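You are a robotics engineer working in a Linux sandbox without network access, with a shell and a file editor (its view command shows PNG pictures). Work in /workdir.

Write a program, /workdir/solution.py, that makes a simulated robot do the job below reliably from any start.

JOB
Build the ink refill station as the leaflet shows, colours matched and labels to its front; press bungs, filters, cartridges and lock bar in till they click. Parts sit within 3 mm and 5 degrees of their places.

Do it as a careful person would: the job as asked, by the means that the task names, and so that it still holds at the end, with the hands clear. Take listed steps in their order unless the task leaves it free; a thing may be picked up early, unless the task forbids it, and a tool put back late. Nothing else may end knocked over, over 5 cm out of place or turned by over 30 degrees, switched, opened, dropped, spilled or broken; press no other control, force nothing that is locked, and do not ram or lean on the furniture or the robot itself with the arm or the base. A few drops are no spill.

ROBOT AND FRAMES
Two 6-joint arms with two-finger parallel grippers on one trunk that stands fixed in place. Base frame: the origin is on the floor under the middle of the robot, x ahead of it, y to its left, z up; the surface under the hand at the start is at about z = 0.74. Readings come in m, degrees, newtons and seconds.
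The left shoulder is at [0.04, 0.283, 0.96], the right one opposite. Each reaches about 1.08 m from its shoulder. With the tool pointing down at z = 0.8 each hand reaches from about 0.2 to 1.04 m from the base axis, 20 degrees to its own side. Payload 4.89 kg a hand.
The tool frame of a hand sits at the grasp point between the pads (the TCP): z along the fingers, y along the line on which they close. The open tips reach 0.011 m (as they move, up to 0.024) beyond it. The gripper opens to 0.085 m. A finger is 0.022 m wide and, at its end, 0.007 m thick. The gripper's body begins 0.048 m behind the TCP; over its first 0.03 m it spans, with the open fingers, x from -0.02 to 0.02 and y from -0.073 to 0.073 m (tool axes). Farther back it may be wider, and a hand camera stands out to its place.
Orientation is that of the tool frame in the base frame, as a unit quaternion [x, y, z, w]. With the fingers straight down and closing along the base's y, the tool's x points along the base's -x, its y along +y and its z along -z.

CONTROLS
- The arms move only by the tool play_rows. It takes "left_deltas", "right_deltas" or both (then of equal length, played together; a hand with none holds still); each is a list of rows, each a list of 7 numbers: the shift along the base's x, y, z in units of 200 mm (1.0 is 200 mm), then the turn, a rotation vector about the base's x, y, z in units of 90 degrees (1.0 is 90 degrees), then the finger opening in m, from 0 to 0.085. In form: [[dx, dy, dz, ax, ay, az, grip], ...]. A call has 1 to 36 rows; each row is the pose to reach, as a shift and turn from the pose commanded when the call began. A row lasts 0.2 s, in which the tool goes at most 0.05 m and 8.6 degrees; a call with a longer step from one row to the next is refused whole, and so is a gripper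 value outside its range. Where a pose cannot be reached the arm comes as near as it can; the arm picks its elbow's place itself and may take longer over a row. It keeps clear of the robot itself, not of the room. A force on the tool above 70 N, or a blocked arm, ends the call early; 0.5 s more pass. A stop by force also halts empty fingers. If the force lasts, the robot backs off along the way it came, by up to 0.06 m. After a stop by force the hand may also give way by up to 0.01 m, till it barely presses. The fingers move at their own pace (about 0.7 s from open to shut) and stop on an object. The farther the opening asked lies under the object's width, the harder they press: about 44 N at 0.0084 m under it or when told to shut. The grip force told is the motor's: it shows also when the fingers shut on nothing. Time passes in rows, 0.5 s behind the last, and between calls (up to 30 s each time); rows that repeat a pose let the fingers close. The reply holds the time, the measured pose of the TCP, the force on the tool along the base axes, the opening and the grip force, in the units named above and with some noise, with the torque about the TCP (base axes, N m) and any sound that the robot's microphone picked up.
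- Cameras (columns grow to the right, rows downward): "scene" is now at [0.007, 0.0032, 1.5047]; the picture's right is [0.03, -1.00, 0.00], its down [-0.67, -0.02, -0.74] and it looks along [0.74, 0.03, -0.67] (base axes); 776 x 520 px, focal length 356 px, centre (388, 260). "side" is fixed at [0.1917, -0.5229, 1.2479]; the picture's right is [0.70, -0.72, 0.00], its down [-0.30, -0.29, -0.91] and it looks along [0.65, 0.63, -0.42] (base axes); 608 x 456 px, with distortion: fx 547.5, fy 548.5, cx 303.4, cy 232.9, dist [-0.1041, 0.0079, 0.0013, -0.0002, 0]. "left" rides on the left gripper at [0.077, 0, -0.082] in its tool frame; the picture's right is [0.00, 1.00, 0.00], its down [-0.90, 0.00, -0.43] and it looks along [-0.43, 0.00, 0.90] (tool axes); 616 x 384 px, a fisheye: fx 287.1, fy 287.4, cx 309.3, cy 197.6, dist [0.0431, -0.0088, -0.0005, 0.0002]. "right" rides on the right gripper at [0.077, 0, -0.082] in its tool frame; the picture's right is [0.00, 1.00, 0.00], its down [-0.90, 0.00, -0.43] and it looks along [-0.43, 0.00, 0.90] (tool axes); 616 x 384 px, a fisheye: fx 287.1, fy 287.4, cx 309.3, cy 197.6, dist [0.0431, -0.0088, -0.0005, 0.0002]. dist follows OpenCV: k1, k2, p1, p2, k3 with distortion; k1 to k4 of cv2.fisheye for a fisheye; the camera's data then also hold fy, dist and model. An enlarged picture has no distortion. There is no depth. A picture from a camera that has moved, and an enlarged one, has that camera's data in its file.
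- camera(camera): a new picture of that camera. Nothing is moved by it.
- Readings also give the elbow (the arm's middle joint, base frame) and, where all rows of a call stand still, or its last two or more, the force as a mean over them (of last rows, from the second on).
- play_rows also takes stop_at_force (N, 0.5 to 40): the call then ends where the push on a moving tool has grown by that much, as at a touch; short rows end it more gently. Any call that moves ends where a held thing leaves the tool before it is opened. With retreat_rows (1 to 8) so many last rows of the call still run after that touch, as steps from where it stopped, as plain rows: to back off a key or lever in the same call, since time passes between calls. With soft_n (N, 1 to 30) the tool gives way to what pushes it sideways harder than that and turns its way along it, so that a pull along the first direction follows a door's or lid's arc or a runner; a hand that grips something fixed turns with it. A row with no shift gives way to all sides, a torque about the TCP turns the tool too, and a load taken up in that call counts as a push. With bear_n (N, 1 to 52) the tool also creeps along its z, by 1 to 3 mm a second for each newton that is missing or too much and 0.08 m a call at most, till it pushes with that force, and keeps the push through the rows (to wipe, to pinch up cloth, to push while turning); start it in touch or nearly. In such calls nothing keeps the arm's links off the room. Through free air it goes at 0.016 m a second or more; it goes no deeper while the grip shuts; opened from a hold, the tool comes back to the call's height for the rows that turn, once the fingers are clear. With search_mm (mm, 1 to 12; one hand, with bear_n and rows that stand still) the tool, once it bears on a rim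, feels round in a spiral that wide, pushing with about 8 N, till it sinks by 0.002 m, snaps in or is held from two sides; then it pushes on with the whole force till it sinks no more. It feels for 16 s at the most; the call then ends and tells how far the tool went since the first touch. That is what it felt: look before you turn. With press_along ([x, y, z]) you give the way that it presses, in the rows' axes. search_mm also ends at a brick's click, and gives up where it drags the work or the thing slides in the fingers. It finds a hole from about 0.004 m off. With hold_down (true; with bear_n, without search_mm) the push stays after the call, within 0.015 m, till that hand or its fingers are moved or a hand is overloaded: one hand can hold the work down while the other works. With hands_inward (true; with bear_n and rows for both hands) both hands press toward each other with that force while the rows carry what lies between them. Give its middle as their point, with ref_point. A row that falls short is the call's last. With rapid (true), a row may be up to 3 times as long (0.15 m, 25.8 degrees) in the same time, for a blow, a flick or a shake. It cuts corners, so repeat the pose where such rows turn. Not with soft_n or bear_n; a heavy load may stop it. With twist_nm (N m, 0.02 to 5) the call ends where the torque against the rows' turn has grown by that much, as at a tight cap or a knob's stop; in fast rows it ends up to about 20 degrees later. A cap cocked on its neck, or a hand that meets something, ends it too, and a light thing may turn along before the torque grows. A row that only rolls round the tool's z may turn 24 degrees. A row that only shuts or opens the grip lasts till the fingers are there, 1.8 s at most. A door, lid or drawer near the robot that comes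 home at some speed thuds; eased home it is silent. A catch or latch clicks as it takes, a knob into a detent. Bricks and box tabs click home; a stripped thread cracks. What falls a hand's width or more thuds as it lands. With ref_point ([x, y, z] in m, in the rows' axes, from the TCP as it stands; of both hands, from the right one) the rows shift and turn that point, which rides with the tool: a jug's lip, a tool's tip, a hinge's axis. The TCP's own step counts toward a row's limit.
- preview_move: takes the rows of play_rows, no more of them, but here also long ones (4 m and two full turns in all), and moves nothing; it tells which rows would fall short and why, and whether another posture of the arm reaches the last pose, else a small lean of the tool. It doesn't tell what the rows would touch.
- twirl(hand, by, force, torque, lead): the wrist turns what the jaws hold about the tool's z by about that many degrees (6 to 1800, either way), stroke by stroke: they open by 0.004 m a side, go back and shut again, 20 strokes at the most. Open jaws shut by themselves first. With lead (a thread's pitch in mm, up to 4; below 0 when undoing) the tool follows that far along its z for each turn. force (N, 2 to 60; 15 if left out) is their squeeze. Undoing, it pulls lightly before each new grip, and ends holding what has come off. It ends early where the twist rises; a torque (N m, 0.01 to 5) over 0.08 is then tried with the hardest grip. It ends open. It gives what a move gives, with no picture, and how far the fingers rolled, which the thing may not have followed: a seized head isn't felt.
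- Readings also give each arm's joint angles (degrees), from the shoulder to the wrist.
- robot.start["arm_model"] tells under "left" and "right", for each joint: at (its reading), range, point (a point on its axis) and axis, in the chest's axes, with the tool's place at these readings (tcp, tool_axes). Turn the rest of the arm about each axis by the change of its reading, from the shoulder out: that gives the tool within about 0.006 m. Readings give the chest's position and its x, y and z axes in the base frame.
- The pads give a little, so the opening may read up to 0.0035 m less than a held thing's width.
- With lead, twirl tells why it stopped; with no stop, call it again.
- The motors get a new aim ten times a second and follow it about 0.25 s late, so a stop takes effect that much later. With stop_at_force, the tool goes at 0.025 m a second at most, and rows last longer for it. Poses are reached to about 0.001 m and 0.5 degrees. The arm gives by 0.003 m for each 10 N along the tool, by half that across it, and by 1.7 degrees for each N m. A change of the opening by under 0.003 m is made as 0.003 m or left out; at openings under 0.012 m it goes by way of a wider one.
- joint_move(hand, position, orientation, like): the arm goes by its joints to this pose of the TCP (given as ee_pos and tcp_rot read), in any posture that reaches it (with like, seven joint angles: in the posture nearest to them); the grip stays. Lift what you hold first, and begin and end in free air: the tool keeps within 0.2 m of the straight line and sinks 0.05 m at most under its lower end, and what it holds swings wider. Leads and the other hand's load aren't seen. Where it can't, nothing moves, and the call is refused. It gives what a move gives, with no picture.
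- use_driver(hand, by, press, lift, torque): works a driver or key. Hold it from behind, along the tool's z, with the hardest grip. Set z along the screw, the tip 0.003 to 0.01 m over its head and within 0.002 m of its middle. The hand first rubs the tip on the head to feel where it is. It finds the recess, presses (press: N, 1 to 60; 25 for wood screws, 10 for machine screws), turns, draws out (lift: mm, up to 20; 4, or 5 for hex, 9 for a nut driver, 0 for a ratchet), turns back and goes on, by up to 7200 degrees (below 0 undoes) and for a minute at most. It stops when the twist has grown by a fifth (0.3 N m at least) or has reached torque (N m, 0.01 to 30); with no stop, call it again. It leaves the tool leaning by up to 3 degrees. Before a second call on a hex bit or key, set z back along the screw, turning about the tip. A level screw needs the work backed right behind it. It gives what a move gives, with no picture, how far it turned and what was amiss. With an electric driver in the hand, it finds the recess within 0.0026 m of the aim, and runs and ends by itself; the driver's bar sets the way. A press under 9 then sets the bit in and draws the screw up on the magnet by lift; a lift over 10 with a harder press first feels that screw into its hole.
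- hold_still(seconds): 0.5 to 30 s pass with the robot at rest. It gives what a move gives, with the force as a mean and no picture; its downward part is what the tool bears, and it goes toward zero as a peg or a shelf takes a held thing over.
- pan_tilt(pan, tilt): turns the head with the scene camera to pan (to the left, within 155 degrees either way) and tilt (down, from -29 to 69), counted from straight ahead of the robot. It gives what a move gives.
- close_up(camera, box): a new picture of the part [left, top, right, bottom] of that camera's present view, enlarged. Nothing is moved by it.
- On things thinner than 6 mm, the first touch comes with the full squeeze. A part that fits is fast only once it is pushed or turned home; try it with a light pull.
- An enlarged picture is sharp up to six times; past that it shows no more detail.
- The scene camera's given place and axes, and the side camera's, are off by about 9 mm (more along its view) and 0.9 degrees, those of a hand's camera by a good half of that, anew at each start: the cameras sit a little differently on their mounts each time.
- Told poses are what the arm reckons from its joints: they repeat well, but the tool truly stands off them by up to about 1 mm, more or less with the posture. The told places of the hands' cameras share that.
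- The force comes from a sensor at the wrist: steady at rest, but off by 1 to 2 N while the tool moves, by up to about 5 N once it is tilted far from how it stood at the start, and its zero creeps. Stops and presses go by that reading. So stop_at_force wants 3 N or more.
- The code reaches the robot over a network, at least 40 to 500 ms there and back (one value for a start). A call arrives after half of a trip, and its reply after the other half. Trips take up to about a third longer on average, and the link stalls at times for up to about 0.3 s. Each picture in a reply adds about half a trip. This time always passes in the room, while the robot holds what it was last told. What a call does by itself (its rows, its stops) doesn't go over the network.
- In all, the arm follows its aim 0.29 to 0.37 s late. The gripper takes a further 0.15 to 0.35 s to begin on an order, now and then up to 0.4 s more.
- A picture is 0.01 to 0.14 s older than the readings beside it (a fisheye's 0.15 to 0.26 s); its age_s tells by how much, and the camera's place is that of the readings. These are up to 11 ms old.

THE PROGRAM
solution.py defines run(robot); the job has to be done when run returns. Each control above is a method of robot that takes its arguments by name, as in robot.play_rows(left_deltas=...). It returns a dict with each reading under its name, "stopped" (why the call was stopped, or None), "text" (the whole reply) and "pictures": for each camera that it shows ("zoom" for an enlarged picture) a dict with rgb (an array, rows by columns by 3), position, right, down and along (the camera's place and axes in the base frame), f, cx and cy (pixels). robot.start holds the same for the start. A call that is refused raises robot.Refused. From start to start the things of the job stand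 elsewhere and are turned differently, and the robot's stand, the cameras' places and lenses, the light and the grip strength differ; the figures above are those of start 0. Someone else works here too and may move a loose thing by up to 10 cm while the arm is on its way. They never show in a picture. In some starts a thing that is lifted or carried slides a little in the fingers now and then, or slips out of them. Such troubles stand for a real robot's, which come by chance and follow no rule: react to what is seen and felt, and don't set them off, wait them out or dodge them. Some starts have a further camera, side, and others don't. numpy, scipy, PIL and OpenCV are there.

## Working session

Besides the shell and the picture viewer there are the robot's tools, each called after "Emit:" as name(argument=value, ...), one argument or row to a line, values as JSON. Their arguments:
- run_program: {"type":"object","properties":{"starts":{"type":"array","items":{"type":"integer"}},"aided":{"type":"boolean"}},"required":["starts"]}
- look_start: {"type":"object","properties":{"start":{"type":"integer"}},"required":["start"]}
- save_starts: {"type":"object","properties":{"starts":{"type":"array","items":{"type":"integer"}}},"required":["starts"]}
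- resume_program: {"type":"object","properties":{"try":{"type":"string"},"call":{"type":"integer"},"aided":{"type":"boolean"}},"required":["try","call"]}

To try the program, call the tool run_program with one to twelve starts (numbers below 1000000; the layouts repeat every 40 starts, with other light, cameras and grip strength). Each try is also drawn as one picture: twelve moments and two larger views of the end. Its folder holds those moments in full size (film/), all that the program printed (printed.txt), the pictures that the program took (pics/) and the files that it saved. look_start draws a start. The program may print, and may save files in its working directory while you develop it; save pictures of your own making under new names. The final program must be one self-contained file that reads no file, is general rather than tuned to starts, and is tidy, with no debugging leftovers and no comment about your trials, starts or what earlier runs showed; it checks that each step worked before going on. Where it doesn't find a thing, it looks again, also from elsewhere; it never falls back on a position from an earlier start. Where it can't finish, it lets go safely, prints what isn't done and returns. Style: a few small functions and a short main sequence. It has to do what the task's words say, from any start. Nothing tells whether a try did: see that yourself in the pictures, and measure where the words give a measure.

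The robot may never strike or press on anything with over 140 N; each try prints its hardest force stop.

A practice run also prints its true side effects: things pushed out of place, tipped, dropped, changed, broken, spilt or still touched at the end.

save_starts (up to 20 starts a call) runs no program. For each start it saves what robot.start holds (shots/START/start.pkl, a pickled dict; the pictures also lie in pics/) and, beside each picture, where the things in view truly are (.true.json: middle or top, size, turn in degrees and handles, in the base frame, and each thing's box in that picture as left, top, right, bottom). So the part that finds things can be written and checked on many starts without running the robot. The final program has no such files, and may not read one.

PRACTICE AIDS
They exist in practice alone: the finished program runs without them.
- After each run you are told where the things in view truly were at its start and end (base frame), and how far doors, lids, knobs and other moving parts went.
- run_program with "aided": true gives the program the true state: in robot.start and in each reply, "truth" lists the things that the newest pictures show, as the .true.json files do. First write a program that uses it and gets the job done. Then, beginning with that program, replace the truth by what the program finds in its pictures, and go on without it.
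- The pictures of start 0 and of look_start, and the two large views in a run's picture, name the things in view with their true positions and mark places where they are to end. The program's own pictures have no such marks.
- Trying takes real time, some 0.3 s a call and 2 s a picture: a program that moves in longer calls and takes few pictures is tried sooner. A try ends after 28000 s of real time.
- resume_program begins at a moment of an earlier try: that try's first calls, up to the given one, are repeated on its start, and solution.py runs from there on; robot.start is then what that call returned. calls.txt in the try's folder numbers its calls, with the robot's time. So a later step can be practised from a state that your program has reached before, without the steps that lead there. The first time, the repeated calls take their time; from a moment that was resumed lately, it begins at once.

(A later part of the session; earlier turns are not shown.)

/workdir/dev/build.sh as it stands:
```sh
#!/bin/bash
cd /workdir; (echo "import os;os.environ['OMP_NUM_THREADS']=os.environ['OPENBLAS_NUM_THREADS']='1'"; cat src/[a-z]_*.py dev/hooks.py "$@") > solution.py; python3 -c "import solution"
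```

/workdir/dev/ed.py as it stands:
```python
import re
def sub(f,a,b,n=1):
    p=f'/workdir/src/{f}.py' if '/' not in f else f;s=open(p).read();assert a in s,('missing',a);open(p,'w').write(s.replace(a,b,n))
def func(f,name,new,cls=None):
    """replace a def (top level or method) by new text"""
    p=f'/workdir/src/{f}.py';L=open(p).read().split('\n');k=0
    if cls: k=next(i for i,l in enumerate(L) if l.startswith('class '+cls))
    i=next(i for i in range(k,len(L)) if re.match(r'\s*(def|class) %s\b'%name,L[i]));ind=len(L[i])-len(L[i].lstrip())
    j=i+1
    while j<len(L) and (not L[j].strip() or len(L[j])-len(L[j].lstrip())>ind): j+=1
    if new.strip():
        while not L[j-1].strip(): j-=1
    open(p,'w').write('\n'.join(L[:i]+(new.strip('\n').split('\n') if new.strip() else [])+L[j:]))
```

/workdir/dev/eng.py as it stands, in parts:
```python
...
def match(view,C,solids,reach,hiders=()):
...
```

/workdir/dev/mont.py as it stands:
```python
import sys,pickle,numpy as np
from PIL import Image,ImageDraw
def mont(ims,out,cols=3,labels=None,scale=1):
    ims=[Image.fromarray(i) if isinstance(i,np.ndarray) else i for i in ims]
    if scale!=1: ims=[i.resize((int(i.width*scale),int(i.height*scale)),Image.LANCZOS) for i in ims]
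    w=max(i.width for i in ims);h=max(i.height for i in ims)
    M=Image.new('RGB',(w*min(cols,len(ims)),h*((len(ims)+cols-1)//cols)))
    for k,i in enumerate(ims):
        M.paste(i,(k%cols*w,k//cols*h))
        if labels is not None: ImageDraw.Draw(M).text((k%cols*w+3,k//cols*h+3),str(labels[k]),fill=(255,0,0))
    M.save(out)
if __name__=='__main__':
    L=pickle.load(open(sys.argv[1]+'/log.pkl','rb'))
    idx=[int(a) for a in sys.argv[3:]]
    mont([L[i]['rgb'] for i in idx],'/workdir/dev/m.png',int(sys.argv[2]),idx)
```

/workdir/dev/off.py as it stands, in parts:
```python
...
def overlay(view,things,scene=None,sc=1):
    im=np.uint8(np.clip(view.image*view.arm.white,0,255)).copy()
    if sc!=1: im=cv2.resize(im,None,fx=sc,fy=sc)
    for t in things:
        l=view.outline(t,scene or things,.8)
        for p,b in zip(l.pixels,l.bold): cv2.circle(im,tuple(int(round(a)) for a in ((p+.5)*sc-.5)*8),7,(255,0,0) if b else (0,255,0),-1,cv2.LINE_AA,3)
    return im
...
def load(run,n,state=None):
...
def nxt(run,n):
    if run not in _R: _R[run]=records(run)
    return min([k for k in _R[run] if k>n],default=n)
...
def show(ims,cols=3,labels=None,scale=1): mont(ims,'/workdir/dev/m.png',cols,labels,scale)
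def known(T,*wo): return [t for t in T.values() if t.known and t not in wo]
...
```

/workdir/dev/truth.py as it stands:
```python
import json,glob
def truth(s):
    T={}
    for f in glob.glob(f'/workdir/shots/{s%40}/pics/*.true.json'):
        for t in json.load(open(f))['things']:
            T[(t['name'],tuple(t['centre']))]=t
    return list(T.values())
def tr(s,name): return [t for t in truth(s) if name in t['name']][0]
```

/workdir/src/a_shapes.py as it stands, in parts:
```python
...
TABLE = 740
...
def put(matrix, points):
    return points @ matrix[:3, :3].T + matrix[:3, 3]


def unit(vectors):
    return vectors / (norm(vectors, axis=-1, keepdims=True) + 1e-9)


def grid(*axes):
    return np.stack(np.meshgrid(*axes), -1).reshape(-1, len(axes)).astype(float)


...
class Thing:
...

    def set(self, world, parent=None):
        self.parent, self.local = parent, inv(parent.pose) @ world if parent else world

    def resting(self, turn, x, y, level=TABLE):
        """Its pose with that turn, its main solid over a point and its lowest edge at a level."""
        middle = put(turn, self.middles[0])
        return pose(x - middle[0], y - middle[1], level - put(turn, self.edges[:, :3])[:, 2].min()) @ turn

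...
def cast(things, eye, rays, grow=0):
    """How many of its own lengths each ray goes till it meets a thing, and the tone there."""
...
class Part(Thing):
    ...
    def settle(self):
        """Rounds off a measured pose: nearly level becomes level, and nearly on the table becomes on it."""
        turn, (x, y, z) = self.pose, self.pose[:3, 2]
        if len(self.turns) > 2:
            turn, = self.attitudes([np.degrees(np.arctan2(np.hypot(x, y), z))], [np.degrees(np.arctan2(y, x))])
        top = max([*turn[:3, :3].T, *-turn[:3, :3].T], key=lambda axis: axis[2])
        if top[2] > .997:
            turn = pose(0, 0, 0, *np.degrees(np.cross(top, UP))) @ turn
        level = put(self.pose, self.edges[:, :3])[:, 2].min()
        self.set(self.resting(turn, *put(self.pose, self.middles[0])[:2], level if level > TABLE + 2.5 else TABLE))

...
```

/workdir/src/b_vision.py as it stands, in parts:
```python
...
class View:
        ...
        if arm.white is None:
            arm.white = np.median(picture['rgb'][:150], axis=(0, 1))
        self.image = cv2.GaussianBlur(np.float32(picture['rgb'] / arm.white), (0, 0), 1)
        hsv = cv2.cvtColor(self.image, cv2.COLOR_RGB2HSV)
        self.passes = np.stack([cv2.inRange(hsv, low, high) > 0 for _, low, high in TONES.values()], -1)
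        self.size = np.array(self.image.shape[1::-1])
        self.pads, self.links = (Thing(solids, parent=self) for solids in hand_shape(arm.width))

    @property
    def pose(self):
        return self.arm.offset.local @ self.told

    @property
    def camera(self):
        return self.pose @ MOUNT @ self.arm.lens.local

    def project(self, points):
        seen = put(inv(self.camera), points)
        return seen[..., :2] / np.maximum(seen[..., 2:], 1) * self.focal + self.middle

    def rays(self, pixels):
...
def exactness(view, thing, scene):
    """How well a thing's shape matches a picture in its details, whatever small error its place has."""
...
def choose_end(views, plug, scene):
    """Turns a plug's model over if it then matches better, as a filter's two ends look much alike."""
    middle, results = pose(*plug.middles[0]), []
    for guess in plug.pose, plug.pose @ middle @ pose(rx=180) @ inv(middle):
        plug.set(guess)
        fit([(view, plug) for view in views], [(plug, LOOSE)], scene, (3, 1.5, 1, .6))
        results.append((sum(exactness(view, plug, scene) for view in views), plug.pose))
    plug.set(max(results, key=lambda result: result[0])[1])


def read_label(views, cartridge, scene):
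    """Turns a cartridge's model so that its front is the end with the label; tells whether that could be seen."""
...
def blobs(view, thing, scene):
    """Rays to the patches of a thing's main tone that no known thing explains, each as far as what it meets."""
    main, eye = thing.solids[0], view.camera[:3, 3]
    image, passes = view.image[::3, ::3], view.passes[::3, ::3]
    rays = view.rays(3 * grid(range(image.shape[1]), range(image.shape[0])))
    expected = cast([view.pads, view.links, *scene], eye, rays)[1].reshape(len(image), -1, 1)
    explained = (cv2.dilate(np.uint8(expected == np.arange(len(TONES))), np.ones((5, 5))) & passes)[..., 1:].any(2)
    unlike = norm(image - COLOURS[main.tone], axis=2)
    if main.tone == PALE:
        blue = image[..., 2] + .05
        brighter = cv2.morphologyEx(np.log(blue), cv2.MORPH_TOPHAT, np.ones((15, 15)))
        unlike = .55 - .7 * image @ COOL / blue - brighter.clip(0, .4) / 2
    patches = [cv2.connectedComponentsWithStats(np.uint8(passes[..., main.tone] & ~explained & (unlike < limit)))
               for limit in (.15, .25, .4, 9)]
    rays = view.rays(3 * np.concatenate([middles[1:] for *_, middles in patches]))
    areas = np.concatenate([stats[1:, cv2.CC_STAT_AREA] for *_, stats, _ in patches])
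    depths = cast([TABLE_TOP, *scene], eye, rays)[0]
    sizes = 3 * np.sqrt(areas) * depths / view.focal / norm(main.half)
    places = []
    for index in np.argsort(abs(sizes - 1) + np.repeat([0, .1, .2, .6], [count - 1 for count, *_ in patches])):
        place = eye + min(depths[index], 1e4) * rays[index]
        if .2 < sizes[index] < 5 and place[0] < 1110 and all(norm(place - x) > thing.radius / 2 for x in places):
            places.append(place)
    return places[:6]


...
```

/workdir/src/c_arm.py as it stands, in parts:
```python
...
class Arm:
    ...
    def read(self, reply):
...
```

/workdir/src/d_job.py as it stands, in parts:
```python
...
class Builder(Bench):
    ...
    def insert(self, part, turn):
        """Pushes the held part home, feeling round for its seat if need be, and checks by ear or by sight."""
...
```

```bash
cd /workdir; cat src/d_job.py
```

```text
# ---------------------------------------------------------------- finding things

SURE = .5
UPRIGHT = [pose(rz=yaw) for yaw in range(0, 360, 10)]


class Bench:
    """The two arms and all that is known of the things on the table."""

    def __init__(self, robot):
        self.arms, self.kit = (Arm(robot, 'left'), Arm(robot, 'right')), kit()
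        self.arm, self.reserved = self.arms[1], []

    def scene(self, without=None):
        things = [self.kit.base, self.kit.tray, *self.kit.parts]
        return [thing for thing in things if thing.known and without not in (thing, thing.parent or thing)]

    def obstacles(self, without=None):
        return [thing.boxes(thing.pose) for thing in self.scene(without)]

    def travel(self, arm, target, stay_high=False):
        """Goes up, across and down to a tool pose, once the other arm is out of the way."""
        for other in self.arms:
            if other is not arm and target is not arm.parking and norm(other.pose - other.parking) > 20:
                self.travel(other, other.parking)
        self.arm, way = arm, np.linspace(arm.pose[:2, 3], target[:2, 3], 20)
        tops = [thing.corners[:, 2].max() for thing in self.scene(arm)
                if norm(way - thing.centre[:2], axis=1).min() < thing.radius + 130]
        if not all(part.known for part in self.kit.parts):
            tops.append(TABLE + 80)
        body = np.r_[grid((-11, 11), (-55, 55), [24]), [(97, 0, -62)]]
        if arm.held:
            body = np.r_[body, put(arm.held.local, arm.held.box)]
        level = max(tops, default=TABLE) + 18 - min((body @ at[2, :3]).min() for at in (arm.pose, target))
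        stops = [arm.within_reach(raised(at, max(0, level - at[2, 3]))) for at in (arm.pose, target)]
        target = stops.pop() if stay_high else target
        if not arm.move(*stops, arm.within_reach(target)):
            raise Setback(f'the {arm.side} arm was stopped on its way')

    def watch(self, arm, points, distance, margin, yaw=0, slant=0):
        """Goes where the camera sees some points, and takes a picture of them."""
        arm.grip = arm.grip if arm.held else 85
        self.travel(arm, arm.vantage(points.mean(0), distance, yaw, slant), stay_high=True)
        return arm.look(points, margin)

    def refit(self, view, thing, spreads=FLAT):
        """Corrects a thing's pose by a picture; tells whether it is still about there."""
        before, scene, results = thing.local, self.scene(), []
        for reaches in (1.2, .8, .6), (max(5, thing.radius / 12), 5, 3, 1.5, .8, .6):
            fit([(view, thing)], [(thing, spreads)], scene, reaches)
            results.append((view.support(thing, scene)[0][0], thing.local))
            thing.local = before
        share, best = max(results, key=lambda result: result[0])
        thing.local = best if share > SURE else before
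        return share > SURE

    def spot(self, view, thing):
        """Searches a picture for a thing that stands on the table, and makes sure of it from close by."""
        scene = self.scene(thing)
        guesses = [x for place in blobs(view, thing, scene) for x in stances(view, thing, place, UPRIGHT, [TABLE])]
        for guess in search([view], thing, scene, guesses):
            thing.set(guess)
            views, yaw = [], np.degrees(np.arctan(guess[1, 0] / (guess[0, 0] + 1e-9)))
            for aside, enough in (0, .77), (-np.copysign(50, yaw), .6):
                views.append(self.watch(view.arm, thing.corners, 170 + thing.radius / 2, 20, yaw + aside, 10))
                guesses = [thing.pose @ turn for turn in UPRIGHT]
                thing.set((search(views, thing, scene, guesses) + [guess])[0])
                if self.accept(views, thing, enough):
                    return True
        return False

    def spot_fallen(self, view, part):
        """Searches a picture for a part that may lie any way up."""
        scene = self.scene(part)
        guesses = [guess for place in blobs(view, part, scene)
                   for guess in stances(view, part, place, part.attitudes(), {TABLE, round(place[2])})]
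        return any(self.examine(view, part, guess) for guess in search([view], part, scene, guesses, apart=3))

    def examine(self, view, part, guess):
        """Looks from three sides for a part that is roughly where a guess puts it in a view."""
        scene, corners = self.scene(part), put(guess, part.box)
        views = [self.watch(view.arm, corners, 190 + part.radius / 2, 25, yaw, 28) for yaw in (-90, 0, 90)]
        levels = np.arange(TABLE, corners[:, 2].min() + part.radius / 2, part.radius / 4.5)[-7:]
        guesses = stances(view, part, put(guess, part.middles[0]), part.attitudes(), levels)
        for found in search(views, part, scene, guesses, LOOSE)[:1]:
            part.set(found)
            if part in self.kit.plugs:
                choose_end(views, part, scene)
            if self.accept(views, part, .57):
                part.settle()
        return part.known

    def accept(self, views, thing, enough):
        """Takes a thing as found if the pictures bear it out and it is not just a known one seen again."""
        scene = self.scene(thing)
        thing.known = ((thing not in self.kit.cartridges or read_label(views, thing, scene))
                       and all(norm(other.centre - thing.centre) > 10 for other in scene)
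                       and np.mean([view.support(thing, scene)[0] for view in views]) > enough)
        return thing.known

    def survey(self, arm, things):
        """Looks over the arm's side of the table, from more places while something is missing."""
        middle = np.array([870, 60 + 200 * arm.sign, TABLE])
        for x, y, yaw in (0, 0, 0), (0, 70, -35), (0, -70, 35), (-170, 0, 0), (40, 130, 20), (40, -130, -20):
            self.travel(arm, arm.vantage(middle + [x, y, 0], 400, yaw))
            view = arm.picture([110, 10, 510, 310])
            if all([thing.known or self.spot(view, thing) for thing in things]):
                return
        raise Failure('not found: ' + ', '.join(thing.name for thing in things if not thing.known))

    def seek(self, thing):
        """Finds a thing that has been moved or dropped, looking farther and farther around."""
        thing.known, tray, loose = False, self.kit.tray, thing in self.kit.parts
        (fall,), _ = cast([TABLE_TOP, *self.scene(thing)], thing.centre, -UP[None])
        below = thing.resting(thing.pose, *thing.centre - fall * UP)
        if thing.parent is tray:
            self.seek(tray)
            self.fill_tray([plug for plug in self.kit.plugs if plug.parent is tray])
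        for x, y, yaw in ((0, 0, 0), (0, 60, -80), (0, -60, 80), (-200, 0, 0), (120, 0, 0), (0, 220, 0),
                          (0, -220, 0), (-200, 250, 0), (-200, -250, 0)):
            if not thing.known:
                middle = np.clip(below[:3, 3] + [x, y, 0], (560, -450, TABLE), (950, 500, TABLE))
                arm = self.arm if self.arm.held else min(self.arms, key=lambda arm: norm(arm.shoulder - middle))
                view = self.watch(arm, middle[None], 360, 190, yaw)
                if not (self.spot_fallen if loose else self.spot)(view, thing) and loose and x == y == 0:
                    self.examine(view, thing, below)
        if not thing.known:
            raise Failure(f'the {thing.name} is not to be found')

    def fill_tray(self, plugs):
        """Finds out which plug stands in which hole of the tray."""
        tray = self.kit.tray
        view = self.watch(self.arm, tray.corners, 200, 15)
        self.refit(view, tray)
        holes = [pose(x, y, 9) for x, y in grid((-18, 18), (54, 18, -18, -54))]
        for plug in plugs:
            plug.known = False
        for plug in plugs:
            shares = []
            for hole in holes:
                plug.set(tray.pose @ hole)
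                shares.append(view.support(plug, self.scene())[0][0])
            if max(shares) > SURE:
                plug.set(tray.pose @ holes.pop(np.argmax(shares)), tray)
                plug.known = True

    def calibrate(self, arm):
        """Measures the camera's place and the table's height, by the pads and by the base from three sides."""
        base = self.kit.base
        self.travel(arm, pose(620, 60 + 200 * arm.sign, 1000) @ DOWN)
        hand = arm.picture([160, 200, 460, 384])
        for _ in range(3):
            arm.lens.local = arm.offset.local = np.eye(4)
            find_pads(hand)
            if not base.known:
                self.survey(arm, [base])
            sights = [(self.watch(arm, base.corners, 230, 5, yaw * arm.sign), base) for yaw in (-70, 70, 0)]
            free = [(arm.lens, (5, 5, 5, 1, 1, 1)), (arm.offset, (0, 0, 2, 0, 0, 0)), (base, FLAT)]
            fit(sights + [(hand, hand.pads)] * 4, free, self.scene(), (8, 5, 3, 1.5, 1, .8, .8))
            base.known = all(view.support(base, self.scene())[0] > SURE for view, _ in sights)
            if base.known:
                return
        raise Failure('the base is not seen clearly')


# ---------------------------------------------------------------- handling things

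WORKPLACE = pose(690, 55, TABLE)
PLAY = 7


class Builder(Bench):
    """Moves the things that the bench knows of."""

    def plan(self, part, origin, goals):
        """The easiest arm, grasp and goal with room for the hand at both ends of a move, or None."""
        grasps, widths, flaws = part.grasps
        ends = origin @ part.turns, np.concatenate([goal @ part.turns for goal in goals])
        around, options = self.obstacles(part) + [TABLE_TOP.boxes(np.eye(4))], []
        for arm in self.arms:
            strains = [np.array([arm.strain(at @ grasps) for at in poses]).T for poses in ends]
            costs = flaws + strains[0].min(1) + strains[1].min(1)
            options += [(costs[k], arm, k, strains) for k in np.flatnonzero(costs < np.inf)]
        for _, arm, k, strains in sorted(options, key=lambda option: option[0]):
            starts, stops = ([poses[n] for n in np.argsort(strain[k])[:6] if strain[k, n] < np.inf]
                             for poses, strain in zip(ends, strains))
            starts = (at for at in starts if arm.has_room(at @ grasps[k], widths[k], PLAY, around + [part.boxes(at)]))
            stops = (at for at in stops if arm.has_room(at @ grasps[k], widths[k], 4, around))
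            for start, stop in zip(starts, stops):
                return SimpleNamespace(arm=arm, grasp=grasps[k], width=widths[k], start=start, goal=stop)

    def free_spot(self, part):
        """The nearest point of the table with room all round for a part."""
        size = 2 * part.radius + 50 if part.pose[2, 2] > .9 else 180
        room, taken = Thing([block(0, 0, size, size, 0, 50, 'table')]), self.reserved + self.obstacles(part)
        return min(grid(range(600, 790, 20), range(-280, 450, 20)), key=lambda xy: (
            max(0, -clearance([room.boxes(pose(*xy, TABLE))], taken)), norm(xy - part.centre[:2])))

    def stages(self, part):
        """Lists of poses at a free spot, those first from which a part's seat is the fewest moves away."""
        spot = self.free_spot(part)
        upright, lying, inverted = ([part.resting(turn, *spot) for turn in part.attitudes([tilt], range(0, 360, 30))]
                                    for tilt in (0, 90, 180))
        yield from (upright[:1], upright)
        lying = [at for at in lying if put(at, part.middle)[2] < TABLE + 40]
        handy = [at for at in lying if self.plan(part, at, [part.goal, *upright])]
        yield from (handy, [raised(at, 7) for at in handy], lying, inverted)

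    def pick(self, part, plan):
        """Checks from above that a part is still there, grips it and lifts it."""
        arm, planned = plan.arm, plan.start @ plan.grasp
        part.set(plan.start, part.parent)
        arm.grip = plan.width + PLAY
        self.travel(arm, withdrawn(planned, max(30, part.corners[:, 2].max() + 36 - planned[2, 3])))
        part.known = self.refit(arm.look(part.corners, 20), part)
        at = part.pose @ plan.grasp
        if not part.known or norm(coordinates(inv(planned) @ at)) > 6:
            raise Setback('it is no longer where it was')
        if arm.move(withdrawn(at, norm((arm.pose - at)[:3, 3]) - 5), at, step=5, stop_at_force=10):
            arm.set_grip(0)
        if not -4 < arm.width - plan.width < 3:
            part.known = False
            arm.set_grip(plan.width + PLAY)
            arm.move(withdrawn(arm.pose, 40), step=12)
            raise Setback('the fingers did not get hold of it')
        x, _, z = (inv(arm.pose) @ at)[:3, 3]
        part.set(arm.pose @ pose(x, 0, z) @ inv(plan.grasp), arm)
        arm.held, arm.held_width = part, arm.width
        arm.move(raised(arm.pose, 20), step=7)

    def put_down(self, goal=None):
        """Sets the held part on the table, as it hangs unless a pose is given."""
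        arm, part = self.arm, self.arm.held
        goal = part.resting(part.pose, *self.free_spot(part)) if goal is None else goal
        self.travel(arm, raised(goal @ inv(part.local), 12))
        arm.push(goal @ inv(part.local), 2)
        arm.release()
        part.known = goal[2, 2] > .99 and part not in self.kit.plugs
        part.set(goal)

    def drag_clear(self, part):
        """Draws a part that cannot be gripped away from its neighbours, with the shut fingers on top of it."""
        others, points = self.obstacles(part), put(part.pose, part.edges[:, :3])
        top = points[points[:, 2] > points[:, 2].max() - 1].mean(0)
        way = max((turn[:3, 0] for turn in UPRIGHT), key=lambda way: sum(
            clearance([part.boxes(pose(*k * way) @ part.pose)], others) for k in (8, 16, 24)) - way[0])
        touches = [pose(*top + aside * way, rx, ry) @ pose(rz=yaw) @ DOWN @ pose(z=-fingertip(0))
                   for aside, rx, ry, yaw in itertools.product((0, 4), (0, 20, -20), (0, 20, -20), range(0, 360, 15))]
        for arm, at in sorted(itertools.product(self.arms, touches), key=lambda pair: pair[0].strain(pair[1])):
            if arm.strain(at) < np.inf and all(arm.has_room(pose(*k * way) @ at, 0, 0, others) for k in (0, 25)):
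                arm.grip, part.known = 0, False
                self.travel(arm, raised(at, 15))
                arm.move(raised(at, -2), raised(pose(*25 * way) @ at, -2), step=2, stop_at_force=12)
                arm.move(raised(arm.pose, 40), step=10)
                return
        raise Setback('there is no room for the fingers')

    def set_aside(self, part):
        """Moves a part to a free spot, as nearly upright as one move can bring it."""
        plan = next(filter(None, (self.plan(part, part.pose, goals) for goals in self.stages(part))), None)
        if plan:
            self.pick(part, plan)
            self.put_down(plan.goal)
        else:
            self.drag_clear(part)

    def line_up(self, part, turn):
        """Brings the held part just over its seat, by sight; tells the tool pose that seats it."""
        arm, base, hold = self.arm, self.kit.base, turn @ inv(part.local)
        self.travel(arm, part.goal @ hold, stay_high=True)
        if not self.refit(arm.look(np.r_[part.corners, base.corners], 5), base):
            self.seek(base)
            self.travel(arm, part.goal @ hold, stay_high=True)
        over = raised(part.goal @ hold, part.entry + 7)
        if not arm.move(raised(over, .9 * (arm.pose - over)[2, 3]), over, step=5, stop_at_force=6):
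            raise Setback('it met something over its seat')
        self.refit(arm.look(np.r_[part.corners, put(part.goal, part.box)], 25), part.holder, (1, 1, 0, 0, 0, 1))
        return part.goal @ hold

    def insert(self, part, turn):
        """Pushes the held part home, feeling round for its seat if need be, and checks by ear or by sight."""
        arm, at, force = self.arm, self.line_up(part, turn), 29 if part.clicks else 5
        arm.clicked, rim = False, part.entry - 2
        short = arm.push(at, force)
        if short > rim and not arm.clicked:
            arm.play([arm.pose] * 2, bear_n=9, search_mm=4, press_along=[0, 0, -1])
            short = arm.push(raised(arm.pose, (at - arm.pose)[2, 3]), force)
        if not (arm.clicked or -3 < short < rim):
            raise Setback('it did not go into its seat')
        arm.release()
        part.set(part.goal, part.holder)
        if part.clicks and not arm.clicked:
            self.press(part)
        part.clicked = arm.clicked
        part.known = (part.clicks or self.refit(arm.look(part.corners, 25), part)) and part.home

    def press(self, part):
        """Presses on top of a part with the shut fingers."""
        arm, at = self.arm, pose(*part.centre[:2], part.corners[:, 2].max() + fingertip(0)) @ DOWN
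        arm.set_grip(0)
        self.travel(arm, raised(at, 12))
        arm.push(at, 34)
        arm.move(raised(at, 40), step=12)

    def persist(self, thing, step, done):
        """Repeats a step till it has worked, starting afresh after each setback."""
        for _ in range(24):
            try:
                if self.arm.held:
                    self.put_down()
                elif not thing.known:
                    self.seek(thing)
                elif done():
                    return
                else:
                    step(thing)
            except Setback as setback:
                print(f'{thing.name}: {setback}; trying again')
        raise Failure(f'the {thing.name} could not be brought to its place')

    def slide_base(self, base):
        """Grips the base by its middle divider and slides it to the workplace."""
        arm = self.arms[0]
        divider = min((pose(33, 0, 24, ry=-lean) @ DOWN @ pose(z=-fingertip(5)) for lean in range(0, 36, 5)),
                      key=lambda grasp: arm.strain(base.pose @ grasp))
        arm.grip = 22
        self.travel(arm, raised(base.pose @ divider, 70))
        base.known = self.refit(arm.look(base.corners), base)
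        at = base.pose @ divider
        if not (base.known and arm.move(raised(at, 25)) and arm.move(at, step=5, stop_at_force=10)):
            raise Setback('it is no longer where it was')
        arm.set_grip(0)
        arm.move(WORKPLACE @ divider, step=12)
        x, y, _, _, _, yaw = coordinates(arm.pose @ inv(divider))
        base.set(pose(x, y, TABLE, rz=yaw))
        arm.set_grip(20)
        arm.move(raised(arm.pose, 90), step=15)
        base.known = self.refit(self.watch(arm, base.corners, 230, 15), base)

    def draw_up_base(self):
        """Brings the base to where both hands reach all its seats, after clearing its way."""
        base, room = self.kit.base, Thing([block(0, 0, 200, 230, 0, 50, 'table')])
        way = np.linspace(coordinates(base.pose), coordinates(WORKPLACE), 6)
        self.reserved = [room.boxes(pose(*place)) for place in way[1:]]
        for part in self.kit.tanks + self.kit.cartridges:
            self.persist(part, self.set_aside, lambda: clearance([part.boxes(part.pose)], self.reserved) > 0)
        self.persist(base, self.slide_base, lambda: norm(coordinates(inv(WORKPLACE) @ base.pose)) < 20)
        self.reserved = []

    def advance(self, part):
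        """Puts a part in its seat, or else where it can be gripped for that."""
        plan = self.plan(part, part.pose, [part.goal])
        if plan:
            self.pick(part, plan)
            self.insert(part, inv(part.goal) @ plan.goal)
        else:
            self.set_aside(part)

    def install(self, part):
        self.persist(part, self.advance, lambda: part.home)
        part.set(part.pose, part.holder)

    def stand_clear(self):
        if self.arm.held:
            self.put_down()
        self.travel(self.arm, self.arm.parking)


def run(robot):
    builder = Builder(robot)
    (left, right), things = builder.arms, builder.kit
    try:
        builder.calibrate(left)
        builder.survey(left, [*things.tanks[::-1], things.hood])
        builder.calibrate(right)
        builder.survey(right, [things.tray, things.bar])
        builder.fill_tray(things.plugs)
        builder.survey(right, things.cartridges[::-1])
        builder.draw_up_base()
        for part in things.parts:
            builder.install(part)
        print('The station is built.')
    except (Failure, robot.Refused) as reason:
        print(f'Stopped: {reason}. Not in place:', ', '.join(part.name for part in things.parts if not part.home))
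    try:
        builder.stand_clear()
    except (Failure, robot.Refused) as reason:
        print(f'The hand may not be clear: {reason}.')
```

```bash
cd /workdir; grep -n "#17[0-9] \|#20[5-9] \|#21[0-3] " runs/013_start118/log.txt | cut -c1-220; echo; sed -n "$(grep -n '#171 ' runs/013_start118/log.txt | head -1 | cut -d: -f1),+16p" runs/013_start118/log.txt | cut -c1-200; echo; sed -n "$(grep -n '#478 ' runs/013_start131/log.txt | head -1 | cut -d: -f1),+18p" runs/013_start131/log.txt | cut -c1-200; cat dev/off.py dev/t9.py
```

```text
211:   #171 t498 l n16 [788.7 211.2 879.3] F [1.0, 0.5, -0.5] w85.1  
217:   #173 t533 l n20 [795.4 267.6 805.2] F [-0.5, -1.5, -0.1] w59.3  
218:  refit #174 yellow tank True 0.98/149 d [-0.5 0.0 1.1 0.0 0.1 -0.0] now [756.5 245.7 753.8 52.3 90.8 90.8]
219:   #175 t536 l n11 [796.3 269.  768.5] F [-1.1, -1.7, 1.2] w59.3 {'stop_at_force': 10} 
220:   #176 t538 l n2 [796.4 269.1 768.6] F [-1.0, -1.5, 1.4] w52.1  
221:   #177 t540 l n4 [795.9 268.8 788.2] F [-0.8, -1.9, -1.4] w52.1  
222:   #178 t543 l n15 [788.  270.3 900.1] F [-0.8, 0.1, 0.2] w40.1  {'stopped': 'stopped in row 15 (left hand): the held thing left the tool; the commanded pose is now the meas', 'heard': 'thud'}
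225:   #179 t547 l n9 [729.7 264.8 999.8] F [0.4, -0.4, -0.3] w85.1  
255:   #205 t669 l n16 [788.8 212.9 879. ] F [0.2, 0.1, 0.2] w85.1  
262:   #207 t704 l n20 [795.  268.4 804.8] F [-0.3, -1.7, 1.0] w59.3  
263:  refit #208 yellow tank True 0.98/151 d [-0.1 -0.0 1.1 0.0 0.3 0.0] now [757.0 246.8 753.8 -81.0 46.5 -46.5]
264:   #209 t707 l n11 [797.7 269.6 768.2] F [-0.5, -1.5, 0.7] w59.3 {'stop_at_force': 10} 
265:   #210 t709 l n2 [797.9 269.6 768.3] F [-0.5, -1.7, 0.9] w52.1  
266:   #211 t711 l n4 [797.5 269.5 788.6] F [-0.8, -1.5, -0.7] w52.1  
267:   #212 t713 l n12 [790.9 267.7 899.7] F [0.1, -1.5, 0.3] w3.2  {'stopped': 'stopped in row 8 (left hand): the held thing left the tool; the commanded pose is now the measu', 'heard': 'thud'}
270:   #213 t716 l n8 [ 723.8  256.2 1000.3] F [0.6, -0.3, -0.8] w85.1  

   #171 t498 l n16 [788.7 211.2 879.3] F [1.0, 0.5, -0.5] w85.1  
  search #168 yellow tank (790 265 754 tilt 90 head 30) (790 266 754 tilt 90 head 30)
  found yellow tank (790 265 754 tilt 90 head 30) [0.76 0.87 0.85]
  plan yellow tank None
SET_ASIDE ['yellow tank'] real 1701 cpu 362
  plan yellow tank ('left', 52.0, '[795.0 268.6 766.8 -10.5 39.1 28.9]', '[780.0 273.0 785.9 -39.0 -39.0 -83.7]', '(780 260 780 tilt 0 head 0)')
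   #173 t533 l n20 [795.4 267.6 805.2] F [-0.5, -1.5, -0.1] w59.3  
  refit #174 yellow tank True 0.98/149 d [-0.5 0.0 1.1 0.0 0.1 -0.0] now [756.5 245.7 753.8 52.3 90.8 90.8]
   #175 t536 l n11 [796.3 269.  768.5] F [-1.1, -1.7, 1.2] w59.3 {'stop_at_force': 10} 
   #176 t538 l n2 [796.4 269.1 768.6] F [-1.0, -1.5, 1.4] w52.1  
   #177 t540 l n4 [795.9 268.8 788.2] F [-0.8, -1.9, -1.4] w52.1  
   #178 t543 l n15 [788.  270.3 900.1] F [-0.8, 0.1, 0.2] w40.1  {'stopped': 'stopped in row 15 (left hand): the held thing left the tool; the commanded pose is now the meas', 'heard': 'thud'}
SETBACK it slipped out of the fingers
SEEK ['yellow tank'] real 1739 cpu 362
   #179 t547 l n9 [729.7 264.8 999.8] F [0.4, -0.4, -0.3] w85.1  
  search #180 yellow tank (809 173 764 tilt 112 head 3) (808 154 754 tilt 90 head -78)
   #181 t568 l n16 [809.  225.  879.4] F [-1.0, -0.1, -0.1] w85.1  

import os
os.environ['OMP_NUM_THREADS']=os.environ['OPENBLAS_NUM_THREADS']='1'
import sys,pickle,time,glob
sys.path.insert(0,'/workdir/dev')
from mont import mont
if os.path.exists('/workdir/dev/m.png'): os.system('rm -f /workdir/dev/m.png')
from truth import *
for f in sorted(glob.glob('/workdir/src/[a-z]_*.py')): exec(compile(open(f).read(),f,'exec'))
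np.set_printoptions(suppress=True,precision=2,linewidth=200)
def fake(w=85): return SimpleNamespace(white=None,width=w,offset=SimpleNamespace(local=np.eye(4)),lens=SimpleNamespace(local=np.eye(4)))
def overlay(view,things,scene=None,sc=1):
    im=np.uint8(np.clip(view.image*view.arm.white,0,255)).copy()
    if sc!=1: im=cv2.resize(im,None,fx=sc,fy=sc)
    for t in things:
        l=view.outline(t,scene or things,.8)
        for p,b in zip(l.pixels,l.bold): cv2.circle(im,tuple(int(round(a)) for a in ((p+.5)*sc-.5)*8),7,(255,0,0) if b else (0,255,0),-1,cv2.LINE_AA,3)
    return im
from PIL import Image
def records(run):
    out={}
    with open(f'/workdir/runs/{run}/views.pkl','rb') as f:
        try:
            while 1: r=pickle.load(f);out[r['n']]=r
        except EOFError: return out
_R={}
def ren(k): return k.replace('of the','for').replace(' tank','') if 'filter' in k else k
def load(run,n,state=None):
    if run not in _R: _R[run]=records(run)
    r=_R[run][n];st=_R[run][state] if state else r;a=fake(r['width']);a.white=r['white'];a.side=r['side']
    c=st if st['side']==r['side'] else r
    a.lens.local=c['lens'];a.offset.local=c['offset']
    v=View(a,dict(r['p'],rgb=np.array(Image.open(sorted(glob.glob(f'/workdir/runs/{run}/pics/*_zoom.png'),key=lambda f:int(f.split('/')[-1].split('_')[0]))[sorted(_R[run]).index(n)]).convert('RGB'))));a.pose=v.pose
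    K=kit();T={t.name:t for t in [K.base,K.tray,*K.parts]}
    for k,(l,p,kn) in st['things'].items(): k=ren(k);T[k].local,T[k].known,T[k].parent=l,kn,(T.get(p,a) if p else None)
    return v,T
def nxt(run,n):
    if run not in _R: _R[run]=records(run)
    return min([k for k in _R[run] if k>n],default=n)
def diag(v,t,T,band=1.5):
    others=[x for x in T.values() if x.known and x is not t]
    line=v.outline(t,others,band);im=np.uint8(np.clip(v.image*v.arm.white,0,255)).copy()
    step=line.normals*np.maximum(band*line.scale,2)[:,None];ch=0;ok=True
    for sg,tone in(-1,line.inner),(1,line.outer):
        c,r=np.clip(line.pixels+sg*step+.5,0,v.size-1).astype(int).T;ch=ch+sg*v.image[r,c];ok=ok&v.passes[r,c,tone]
    con=np.where(line.bold,(ch*line.probe).sum(1)/(line.jump+1e-9)/.35,norm(ch,axis=1)/.08)
    for p,o,c,u in zip(line.pixels,ok,con,line.inner!=line.outer):
        if u: cv2.circle(im,tuple(int(round(a)) for a in p*8),12,(0,0,255) if not o else (0,255,0) if c>.6 else (255,0,0),-1,cv2.LINE_AA,3)
    cv2.putText(im,'%.2f'%v.support(t,others,band)[0][0],(5,30),0,1,(255,0,0),2)
    return im
def show(ims,cols=3,labels=None,scale=1): mont(ims,'/workdir/dev/m.png',cols,labels,scale)
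def known(T,*wo): return [t for t in T.values() if t.known and t not in wo]
def raw(v): return np.uint8(np.clip(v.image*v.arm.white,0,255))
def cases(pat='011_*'):
    out=[]
    for d in sorted(glob.glob('/workdir/runs/'+pat)):
        r=d.split('/')[-1]
        for l in open(d+'/log.txt'):
            if l.startswith('CASE') and 'none' not in l:
                _,n,p,name=l.strip().split(' ',3);n=int(n);p=np.array(p.split(','),float);ns=[nxt(r,n)];ns+=[nxt(r,ns[0])];ns+=[nxt(r,ns[1])]
                t=min(_R[r][n]['truth'],key=lambda t:norm(np.array(t['centre'])*1000-p))
                out.append(SimpleNamespace(run=r,n=n,close=ns,p=p,name=ren(name),tilt=t.get('tilt'),yaw=t.get('yaw')))
    return out
def crop(v,im,p,h):
    c=v.project(p);r=h*v.focal/norm(v.camera[:3,3]-p)
    return cv2.resize(cv2.getRectSubPix(im,(int(2*r),int(2*r)),tuple(c)),(150,150),interpolation=cv2.INTER_AREA)
exec(open('/workdir/dev/off.py').read())
import re
from multiprocessing import Pool
def one(r):
    out=[];last=None
    for l in open(f'runs/{r}/log.txt'):
        m=re.match(r'  search #(\d+)',l)
        if m: last=int(m[1])
        m=re.match(r'  found (\w+ cartridge) .*\[(.*)\]',l)
        if m:
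            ns=[last]
            for _ in m[2].split()[1:]: ns.append(nxt(r,ns[-1]))
            st=nxt(r,ns[-1])
            for n in ns:
                v,T=load(r,n,st);t=T[m[1]]
                if t.parent is not None: continue
                s=unit(put(inv(t.pose),v.camera[:3,3])-t.middle)[0]
                e=np.sign(s);s2=unit(put(inv(t.pose),v.camera[:3,3])-[22*e,0,21])[0]
                if s2*e>.08:
                    face=np.array([[(22*e,y,z) for y in np.linspace(-9,9,37)] for z in np.linspace(43,-1,89)])
                    out.append((r,n,m[1],s2,cv2.remap(v.image,np.float32(v.project(put(t.pose,face))),None,cv2.INTER_LINEAR)))
    return out
if __name__=='__main__':
    A=sum(Pool(2).map(one,[d.split('/')[-1] for d in sorted(glob.glob('runs/01[2-9]_*'))]),[])
    A.sort(key=lambda a:(a[3]>0,a[2]));pickle.dump(A,open('dev/faces.pkl','wb'));print(len(A))
    show([cv2.resize(np.uint8(np.clip(a[4]*200,0,255)),None,fx=2,fy=2) for a in A],22,['%.2f'%a[3] for a in A])sed: -e expression #1, char 1: unknown command: ','
```

```bash
cd /workdir; sed -n 268,330p runs/013_start118/log.txt | cut -c1-200; echo ......; grep -n "left the tool" -B6 runs/013_start131/log.txt | grep -v "^--" | cut -c1-210 | tail -24
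```

```text
SETBACK it slipped out of the fingers
SEEK ['yellow tank'] real 2778 cpu 580
   #213 t716 l n8 [ 723.8  256.2 1000.3] F [0.6, -0.3, -0.8] w85.1  
  search #214 yellow tank (897 280 754 tilt 90 head 51) (858 275 784 tilt 158 head 65)
   #215 t729 l n16 [896.8 331.8 878.8] F [-0.8, 0.3, 0.2] w85.1  
   #217 t733 l n16 [843.4 279.8 866.9] F [0.6, 1.8, -0.1] w85.1  
   #219 t737 l n16 [896.8 225.7 865.4] F [1.1, 0.4, -0.2] w85.1  
  search #216 yellow tank (898 279 754 tilt 90 head 51) (897 279 754 tilt 90 head 51)
  found yellow tank (898 279 754 tilt 90 head 51) [0.81 0.85 0.89]
  plan yellow tank None
SET_ASIDE ['yellow tank'] real 3226 cpu 698
  plan yellow tank None
  plan yellow tank None
  plan yellow tank ('left', 52.0, '[882.7 261.0 768.5 15.6 -32.6 49.5]', '[769.5 280.0 768.5 -0.0 -35.0 0.0]', '(793 280 754 tilt 90 head 0)')
   #221 t770 l n12 [882.6 260.3 804.8] F [1.1, 0.4, 0.2] w59.3  
  refit #222 yellow tank True 0.93/133 d [-0.1 -0.0 0.4 -0.0 -0.4 -0.0] now [872.9 248.7 753.8 37.3 104.6 104.6]
   #223 t774 l n10 [882.5 260.1 770. ] F [1.7, 0.4, 0.4] w59.3 {'stop_at_force': 10} 
   #224 t776 l n2 [882.5 260.  770.2] F [1.6, 0.4, 0.4] w52.1  
   #225 t777 l n4 [882.6 260.4 789.8] F [1.4, 0.7, -1.1] w52.1  
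   #226 t781 l n16 [768.5 278.9 781.8] F [0.3, 1.3, -1.1] w52.1  
   #227 t784 l n8 [768.1 279.8 770.6] F [0.7, 1.2, 0.3] w52.1 {'stop_at_force': 7} 
   #228 t785 l n2 [768.  279.7 770.6] F [0.3, 1.6, 0.3] w52.1  
  push yellow tank 2 off [-0.52  0.4 ] short 0.4 False
   #229 t786 l n2 [768.  279.6 770.7] F [0.5, 1.1, -0.1] w58.0  
   #230 t788 l n5 [768.4 279.5 810.4] F [1.1, 0.6, -0.6] w58.0  
SEEK ['yellow tank'] real 3276 cpu 702
   #231 t790 l n9 [ 719.9  279.1 1000. ] F [0.0, -0.1, 0.2] w85.1  
  search #232 yellow tank (791 280 754 tilt 90 head 0) (788 282 768 tilt 68 head 0)
   #233 t814 l n16 [791.7 332.9 879.6] F [-0.6, -0.8, 0.1] w85.1  
   #235 t818 l n16 [738.1 280.2 879.8] F [0.3, 1.3, 0.0] w85.1  
   #237 t822 l n16 [790.1 226.8 879.6] F [1.1, 0.2, 0.1] w85.1  
  search #234 yellow tank (792 280 754 tilt 91 head -0) (792 280 754 tilt 91 head 0)
  found yellow tank (792 280 754 tilt 91 head -0) [0.95 0.99 0.96]
  plan yellow tank None
SET_ASIDE ['yellow tank'] real 3740 cpu 830
  plan yellow tank ('left', 52.0, '[799.6 280.2 764.8 0.0 35.0 -0.0]', '[780.0 291.0 787.6 -42.9 -42.9 -82.4]', '(780 280 780 tilt 0 head 0)')
   #239 t858 l n22 [799.7 279.  805.2] F [-0.4, -0.9, 0.4] w59.3  
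  refit #240 yellow tank True 0.92/147 d [0.3 0.0 0.2 -0.0 -0.2 0.0] now [752.2 280.5 753.8 69.4 69.1 69.1]
   #241 t861 l n11 [800.  279.6 766. ] F [-0.2, -1.4, 0.4] w59.3 {'stop_at_force': 10} 
   #242 t864 l n2 [800.1 279.6 766.2] F [0.1, -1.3, 0.6] w52.1  
   #243 t865 l n4 [799.8 279.8 786.1] F [0.0, -1.1, -1.3] w52.1  
   #244 t868 l n13 [783.7 287.  885.8] F [-1.0, -0.7, -0.8] w52.1  
   #245 t872 l n13 [780.1 290.  801.6] F [-1.3, -0.6, -0.1] w52.1  
   #246 t874 l n8 [780.5 289.5 788.9] F [-0.3, -0.7, 1.0] w52.1 {'stop_at_force': 7} 
   #247 t875 l n2 [780.4 289.6 788.9] F [-0.1, -0.7, 1.5] w52.1  
  push yellow tank 2 off [ 0.5  -0.57] short -0.6 False
   #248 t877 l n2 [780.4 289.6 788.9] F [-0.3, -0.4, 0.6] w58.0  
   #249 t878 l n5 [780.2 289.5 828.7] F [-1.6, -0.2, -0.7] w58.0  
  plan yellow tank ('left', 52.0, '[780.0 280.0 808.7 -0.0 -0.0 -90.0]', '[735.8 5.2 822.7 -0.0 -0.0 -90.0]', '(736 5 794 tilt 0 head 0)')
   #250 t882 l n16 [779.4 279.4 857.2] F [-0.1, 0.5, -0.3] w58.0  
  refit #251 yellow tank True 0.94/213 d [0.5 -2.7 0.0 0.0 0.0 0.1] now [780.5 277.3 740.0 0.0 0.0 0.1]
   #252 t886 l n13 [780.4 277.1 809.9] F [-0.3, 0.1, 1.2] w58.0 {'stop_at_force': 10} 
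   #253 t888 l n2 [780.3 277.  809.9] F [-0.4, 0.4, 0.6] w52.1  
   #254 t890 l n4 [780.4 277.2 829.9] F [0.0, -0.3, -0.9] w52.1  
   #255 t893 l n13 [734.9   4.6 921.3] F [-0.3, 0.7, -1.4] w52.1  
  refit #256 base True 0.70/464 d [0.4 0.2 0.0 0.0 0.0 0.1] now [695.9 56.5 740.0 0.0 0.0 0.1]
   #257 t897 l n16 [736.8   5.1 855.4] F [-0.4, 0.2, -0.7] w52.1 {'stop_at_force': 6} 
  refit #258 base True 0.74/209 d [1.8 -1.0 0.0 0.0 0.0 -1.3] now [697.6 55.5 740.0 0.0 0.0 -1.1]
   #259 t902 l n18 [735.9   4.4 827.4] F [-0.8, 0.8, 1.0] w52.1 {'stop_at_force': 10} {'stopped': 'stopped in row 18 (left hand): the force on the tool changed by as much as was asked; the comma'}
   #260 t903 l n2 [735.9   4.4 827.9] F [0.0, 0.6, -0.9] w52.1  
  push yellow tank 5 off [-0.79  1.08] short 3.8 False
   #261 t904 l n2 [735.8   4.1 827.8] F [0.0, 0.6, 0.6] w58.0  
   #262 t906 l n5 [735.9   4.1 868. ] F [0.6, -0.4, 0.1] w58.0  
......
284-  plan black bung ('left', 16.0, '[786.9 271.6 764.9 -31.1 37.4 75.0]', '[711.2 108.0 849.6 -0.6 -45.0 -1.5]', '(728 108 834 tilt 0 head 178)')
285-   #234 t708 l n18 [787.1 271.  795.8] F [-1.1, -0.7, 0.8] w23.2  
286-  refit #235 black bung True 0.94/110 d [0.0 -0.2 0.7 0.6 0.0 -0.0] now [782.2 247.6 748.0 -76.6 -64.3 -76.6]
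287-   #236 t711 l n9 [786.3 272.5 766.8] F [-1.1, -0.8, 0.7] w23.2 {'stop_at_force': 10} 
288-   #237 t713 l n2 [786.3 272.5 766.8] F [-1.1, -1.1, 0.8] w14.7  
289-   #238 t714 l n4 [786.  272.6 786.5] F [-1.3, -0.7, 0.0] w14.7  
290:   #239 t716 l n21 [769.9 235.6 878.5] F [-0.6, -0.4, 0.7] w0.0  {'stopped': 'stopped in row 8 (left hand): the held thing left the tool; the commanded pose is now the measu', 'heard': 'thud'}
548-  plan filter for yellow ('right', 18.0, '[914.5 -66.0 782.6 0.4 -5.0 9.6]', '[751.4 3.7 858.5 -1.3 -4.9 -30.1]', '(749 5 836 tilt 0 head -30)')
549-   #446 t1380 r n13 [913.9 -66.  814.4] F [0.3, 0.1, -0.4] w26.4  
550-  refit #447 filter for yellow True 0.99/128 d [0.2 -0.3 0.0 0.0 0.0 -1.3] now [18.2 53.7 9.0 0.0 0.0 -1.3]
551-   #448 t1384 r n10 [913.7 -66.  785. ] F [0.7, 0.3, -0.5] w26.4 {'stop_at_force': 10} 
552-   #449 t1385 r n2 [913.7 -66.  785.1] F [0.5, 0.4, -0.5] w17.6  
553-   #450 t1387 r n4 [913.7 -65.9 804.8] F [0.4, 0.6, -0.9] w17.6  
554:   #451 t1389 r n11 [832.9 -34.2 902.2] F [0.8, -0.1, -0.8] w0.0  {'stopped': 'stopped in row 7 (right hand): the held thing left the tool; the commanded pose is now the meas', 'heard': 'thud'}
593-  plan filter for yellow ('left', 18.0, '[773.0 272.3 764.8 -52.4 29.3 112.4]', '[764.2 260.0 765.6 0.0 -40.0 0.0]', '(780 260 752 tilt 0 head 0)')
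594-   #481 t1544 l n20 [773.4 270.7 796.4] F [-1.1, -0.8, 1.3] w25.3  
595-  refit #482 filter for yellow True 0.93/147 d [-0.0 0.1 1.3 0.0 -0.0 0.0] now [785.6 251.5 749.0 -91.8 51.4 91.8]
596-   #483 t1547 l n10 [771.8 273.3 765.6] F [-1.0, -0.8, 1.1] w25.3 {'stop_at_force': 10} 
597-   #484 t1549 l n2 [771.7 273.3 765.6] F [-1.2, -1.0, 1.3] w17.6  
598-   #485 t1550 l n4 [771.9 273.4 786. ] F [-0.8, -0.6, 0.9] w17.6  
599:   #486 t1552 l n14 [771.6 273.5 878.9] F [-0.7, -0.7, 1.0] w0.0  {'stopped': 'stopped in row 5 (left hand): the held thing left the tool; the commanded pose is now the measu'}
```

```bash
cd /workdir; cat > /tmp/e1.py <<'EOF'
import sys; sys.path.insert(0,'/workdir/dev')
from ed import *
sub('b_vision','return places[:6]','return places[:8]')
sub('a_shapes','''    def set(self, world, parent=None):''','''    @property
    def bottom(self):
        return put(self.pose, self.edges[:, :3])[:, 2].min()

    def set(self, world, parent=None):''')
sub('a_shapes','''        level = put(self.pose, self.edges[:, :3])[:, 2].min()
        self.set(self.resting(turn, *put(self.pose, self.middles[0])[:2], level if level > TABLE + 2.5 else TABLE))''',
'''        level = self.bottom if self.bottom > TABLE + 2.5 else TABLE
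        self.set(self.resting(turn, *put(self.pose, self.middles[0])[:2], level))''')
sub('b_vision','''        results.append((sum(exactness(view, plug, scene) for view in views), plug.pose))''',
'''        results.append((sum(exactness(view, plug, scene) for view in views) * (plug.bottom > TABLE - 4), plug.pose))''')
sub('d_job','''                   for aside, rx, ry, yaw in itertools.product((0, 4), (0, 20, -20), (0, 20, -20), range(0, 360, 15))]
''','''                   for aside, rx, ry, yaw in grid((0, 4), (0, 20, -20), (0, 20, -20, -45), range(0, 360, 15))]
        part.known = False
''')
sub('d_job','''                arm.grip, part.known = 0, False
''','''                arm.grip = 0
''')
EOF
python3 /tmp/e1.py
cat > dev/t11.py <<'EOF'
exec(open('/workdir/dev/off.py').read())
import re
from multiprocessing import Pool
def one(r):
    out=[];last=None
    for l in open(f'runs/{r}/log.txt'):
        m=re.match(r'  search #(\d+)',l)
        if m: last=int(m[1])
        m=re.match(r'  found (\w+ cartridge) (.*)\[(.*)\]',l)
        if m:
            ns=[last]
            for _ in m[3].split()[1:]: ns.append(nxt(r,ns[-1]))
            st=nxt(r,ns[-1])
            vs=[load(r,n,st)[0] for n in ns];T=load(r,ns[0],st)[1];t=T[m[1]]
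            if t.parent is not None: continue
            p=t.local.copy();res=[]
            for flip in (0,180):
                t.local=p@pose(rz=flip);ok=read_label(vs,t,known(T,t));res.append((ok,np.allclose(t.local,p)))
            out.append((r,ns,m[1],m[2],res))
    return out
if __name__=='__main__':
    A=sum(Pool(2).map(one,[d.split('/')[-1] for d in sorted(glob.glob('runs/01[2-9]_*'))]),[])
    print(len(A))
    for a in A:
        if a[4]!=[(True,True)]*2: print(a)
EOF
time python3 dev/t11.py
```

```text
66
('013_start124', [398, 400, 402], 'black cartridge', '(859 -252 748 tilt 90 head 103) ', [(False, True), (False, False)])
('013_start129', [381, 383, 385], 'magenta cartridge', '(620 -139 748 tilt 92 head 0) ', [(np.True_, False), (np.True_, False)])
real	0m13.769s
user	0m23.093s
sys	0m0.829s
```

```bash
cd /workdir; cat > /tmp/v.py <<'EOF'
exec(open('/workdir/dev/off.py').read())
r='013_start124';ns=[398,400,402];st=nxt(r,402)
vs=[load(r,n,st)[0] for n in ns];T=load(r,398,st)[1];t=T['black cartridge']
for view,end in itertools.product(vs,(1,-1)):
    points = put(t.pose, grid([22.5 * end], range(-4, 5), [7, 10, 13, 28, 31, 34]))
    eye, pixels = view.camera[:3, 3], view.project(points)
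    facing = end * unit(eye - points.mean(0)) @ t.pose[:3, 0]
    seen = (cast([view.pads, *known(T,t)], eye, points - eye)[0] > 1)
    colours = cv2.remap(view.image, np.float32(pixels[None]), None, cv2.INTER_LINEAR)
    plain, label = np.median(colours.reshape(9, 2, 3, 3), axis=(0, 2))
    print(end,round(facing,2),seen.mean(),plain,label)
show([overlay(v,[t],known(T)) for v in vs],3,scale=.6)
EOF
python3 /tmp/v.py
```

```text
1 0.05 0.7962962962962963 [0.66 0.64 0.6 ] [0.54 0.5  0.42]
-1 -0.23 1.0 [0.96 0.99 1.05] [0.43 0.44 0.5 ]
1 -0.69 1.0 [0.87 0.88 0.91] [0.89 0.91 0.94]
-1 0.57 1.0 [0.59 0.6  0.61] [0.26 0.25 0.24]
1 -0.23 1.0 [1.04 1.07 1.14] [1.05 1.09 1.17]
-1 0.0 1.0 [0. 0. 0.] [0.62 0.62 0.63]
```

View /workdir/dev/m.png

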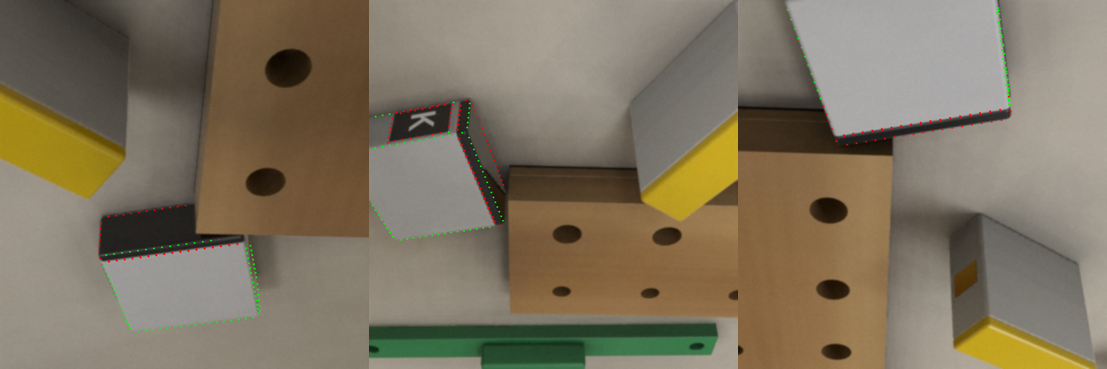

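```bash
cd /workdir; dev/build.sh; grep -c "DROP" solution.py; grep -n "_S.drop=" solution.py | cut -c1-120
```

```text
1
1112:                    j=min(_S.drop,len(rows)-1);_S.drop=None;note('DROP',a.held.name,j)
```

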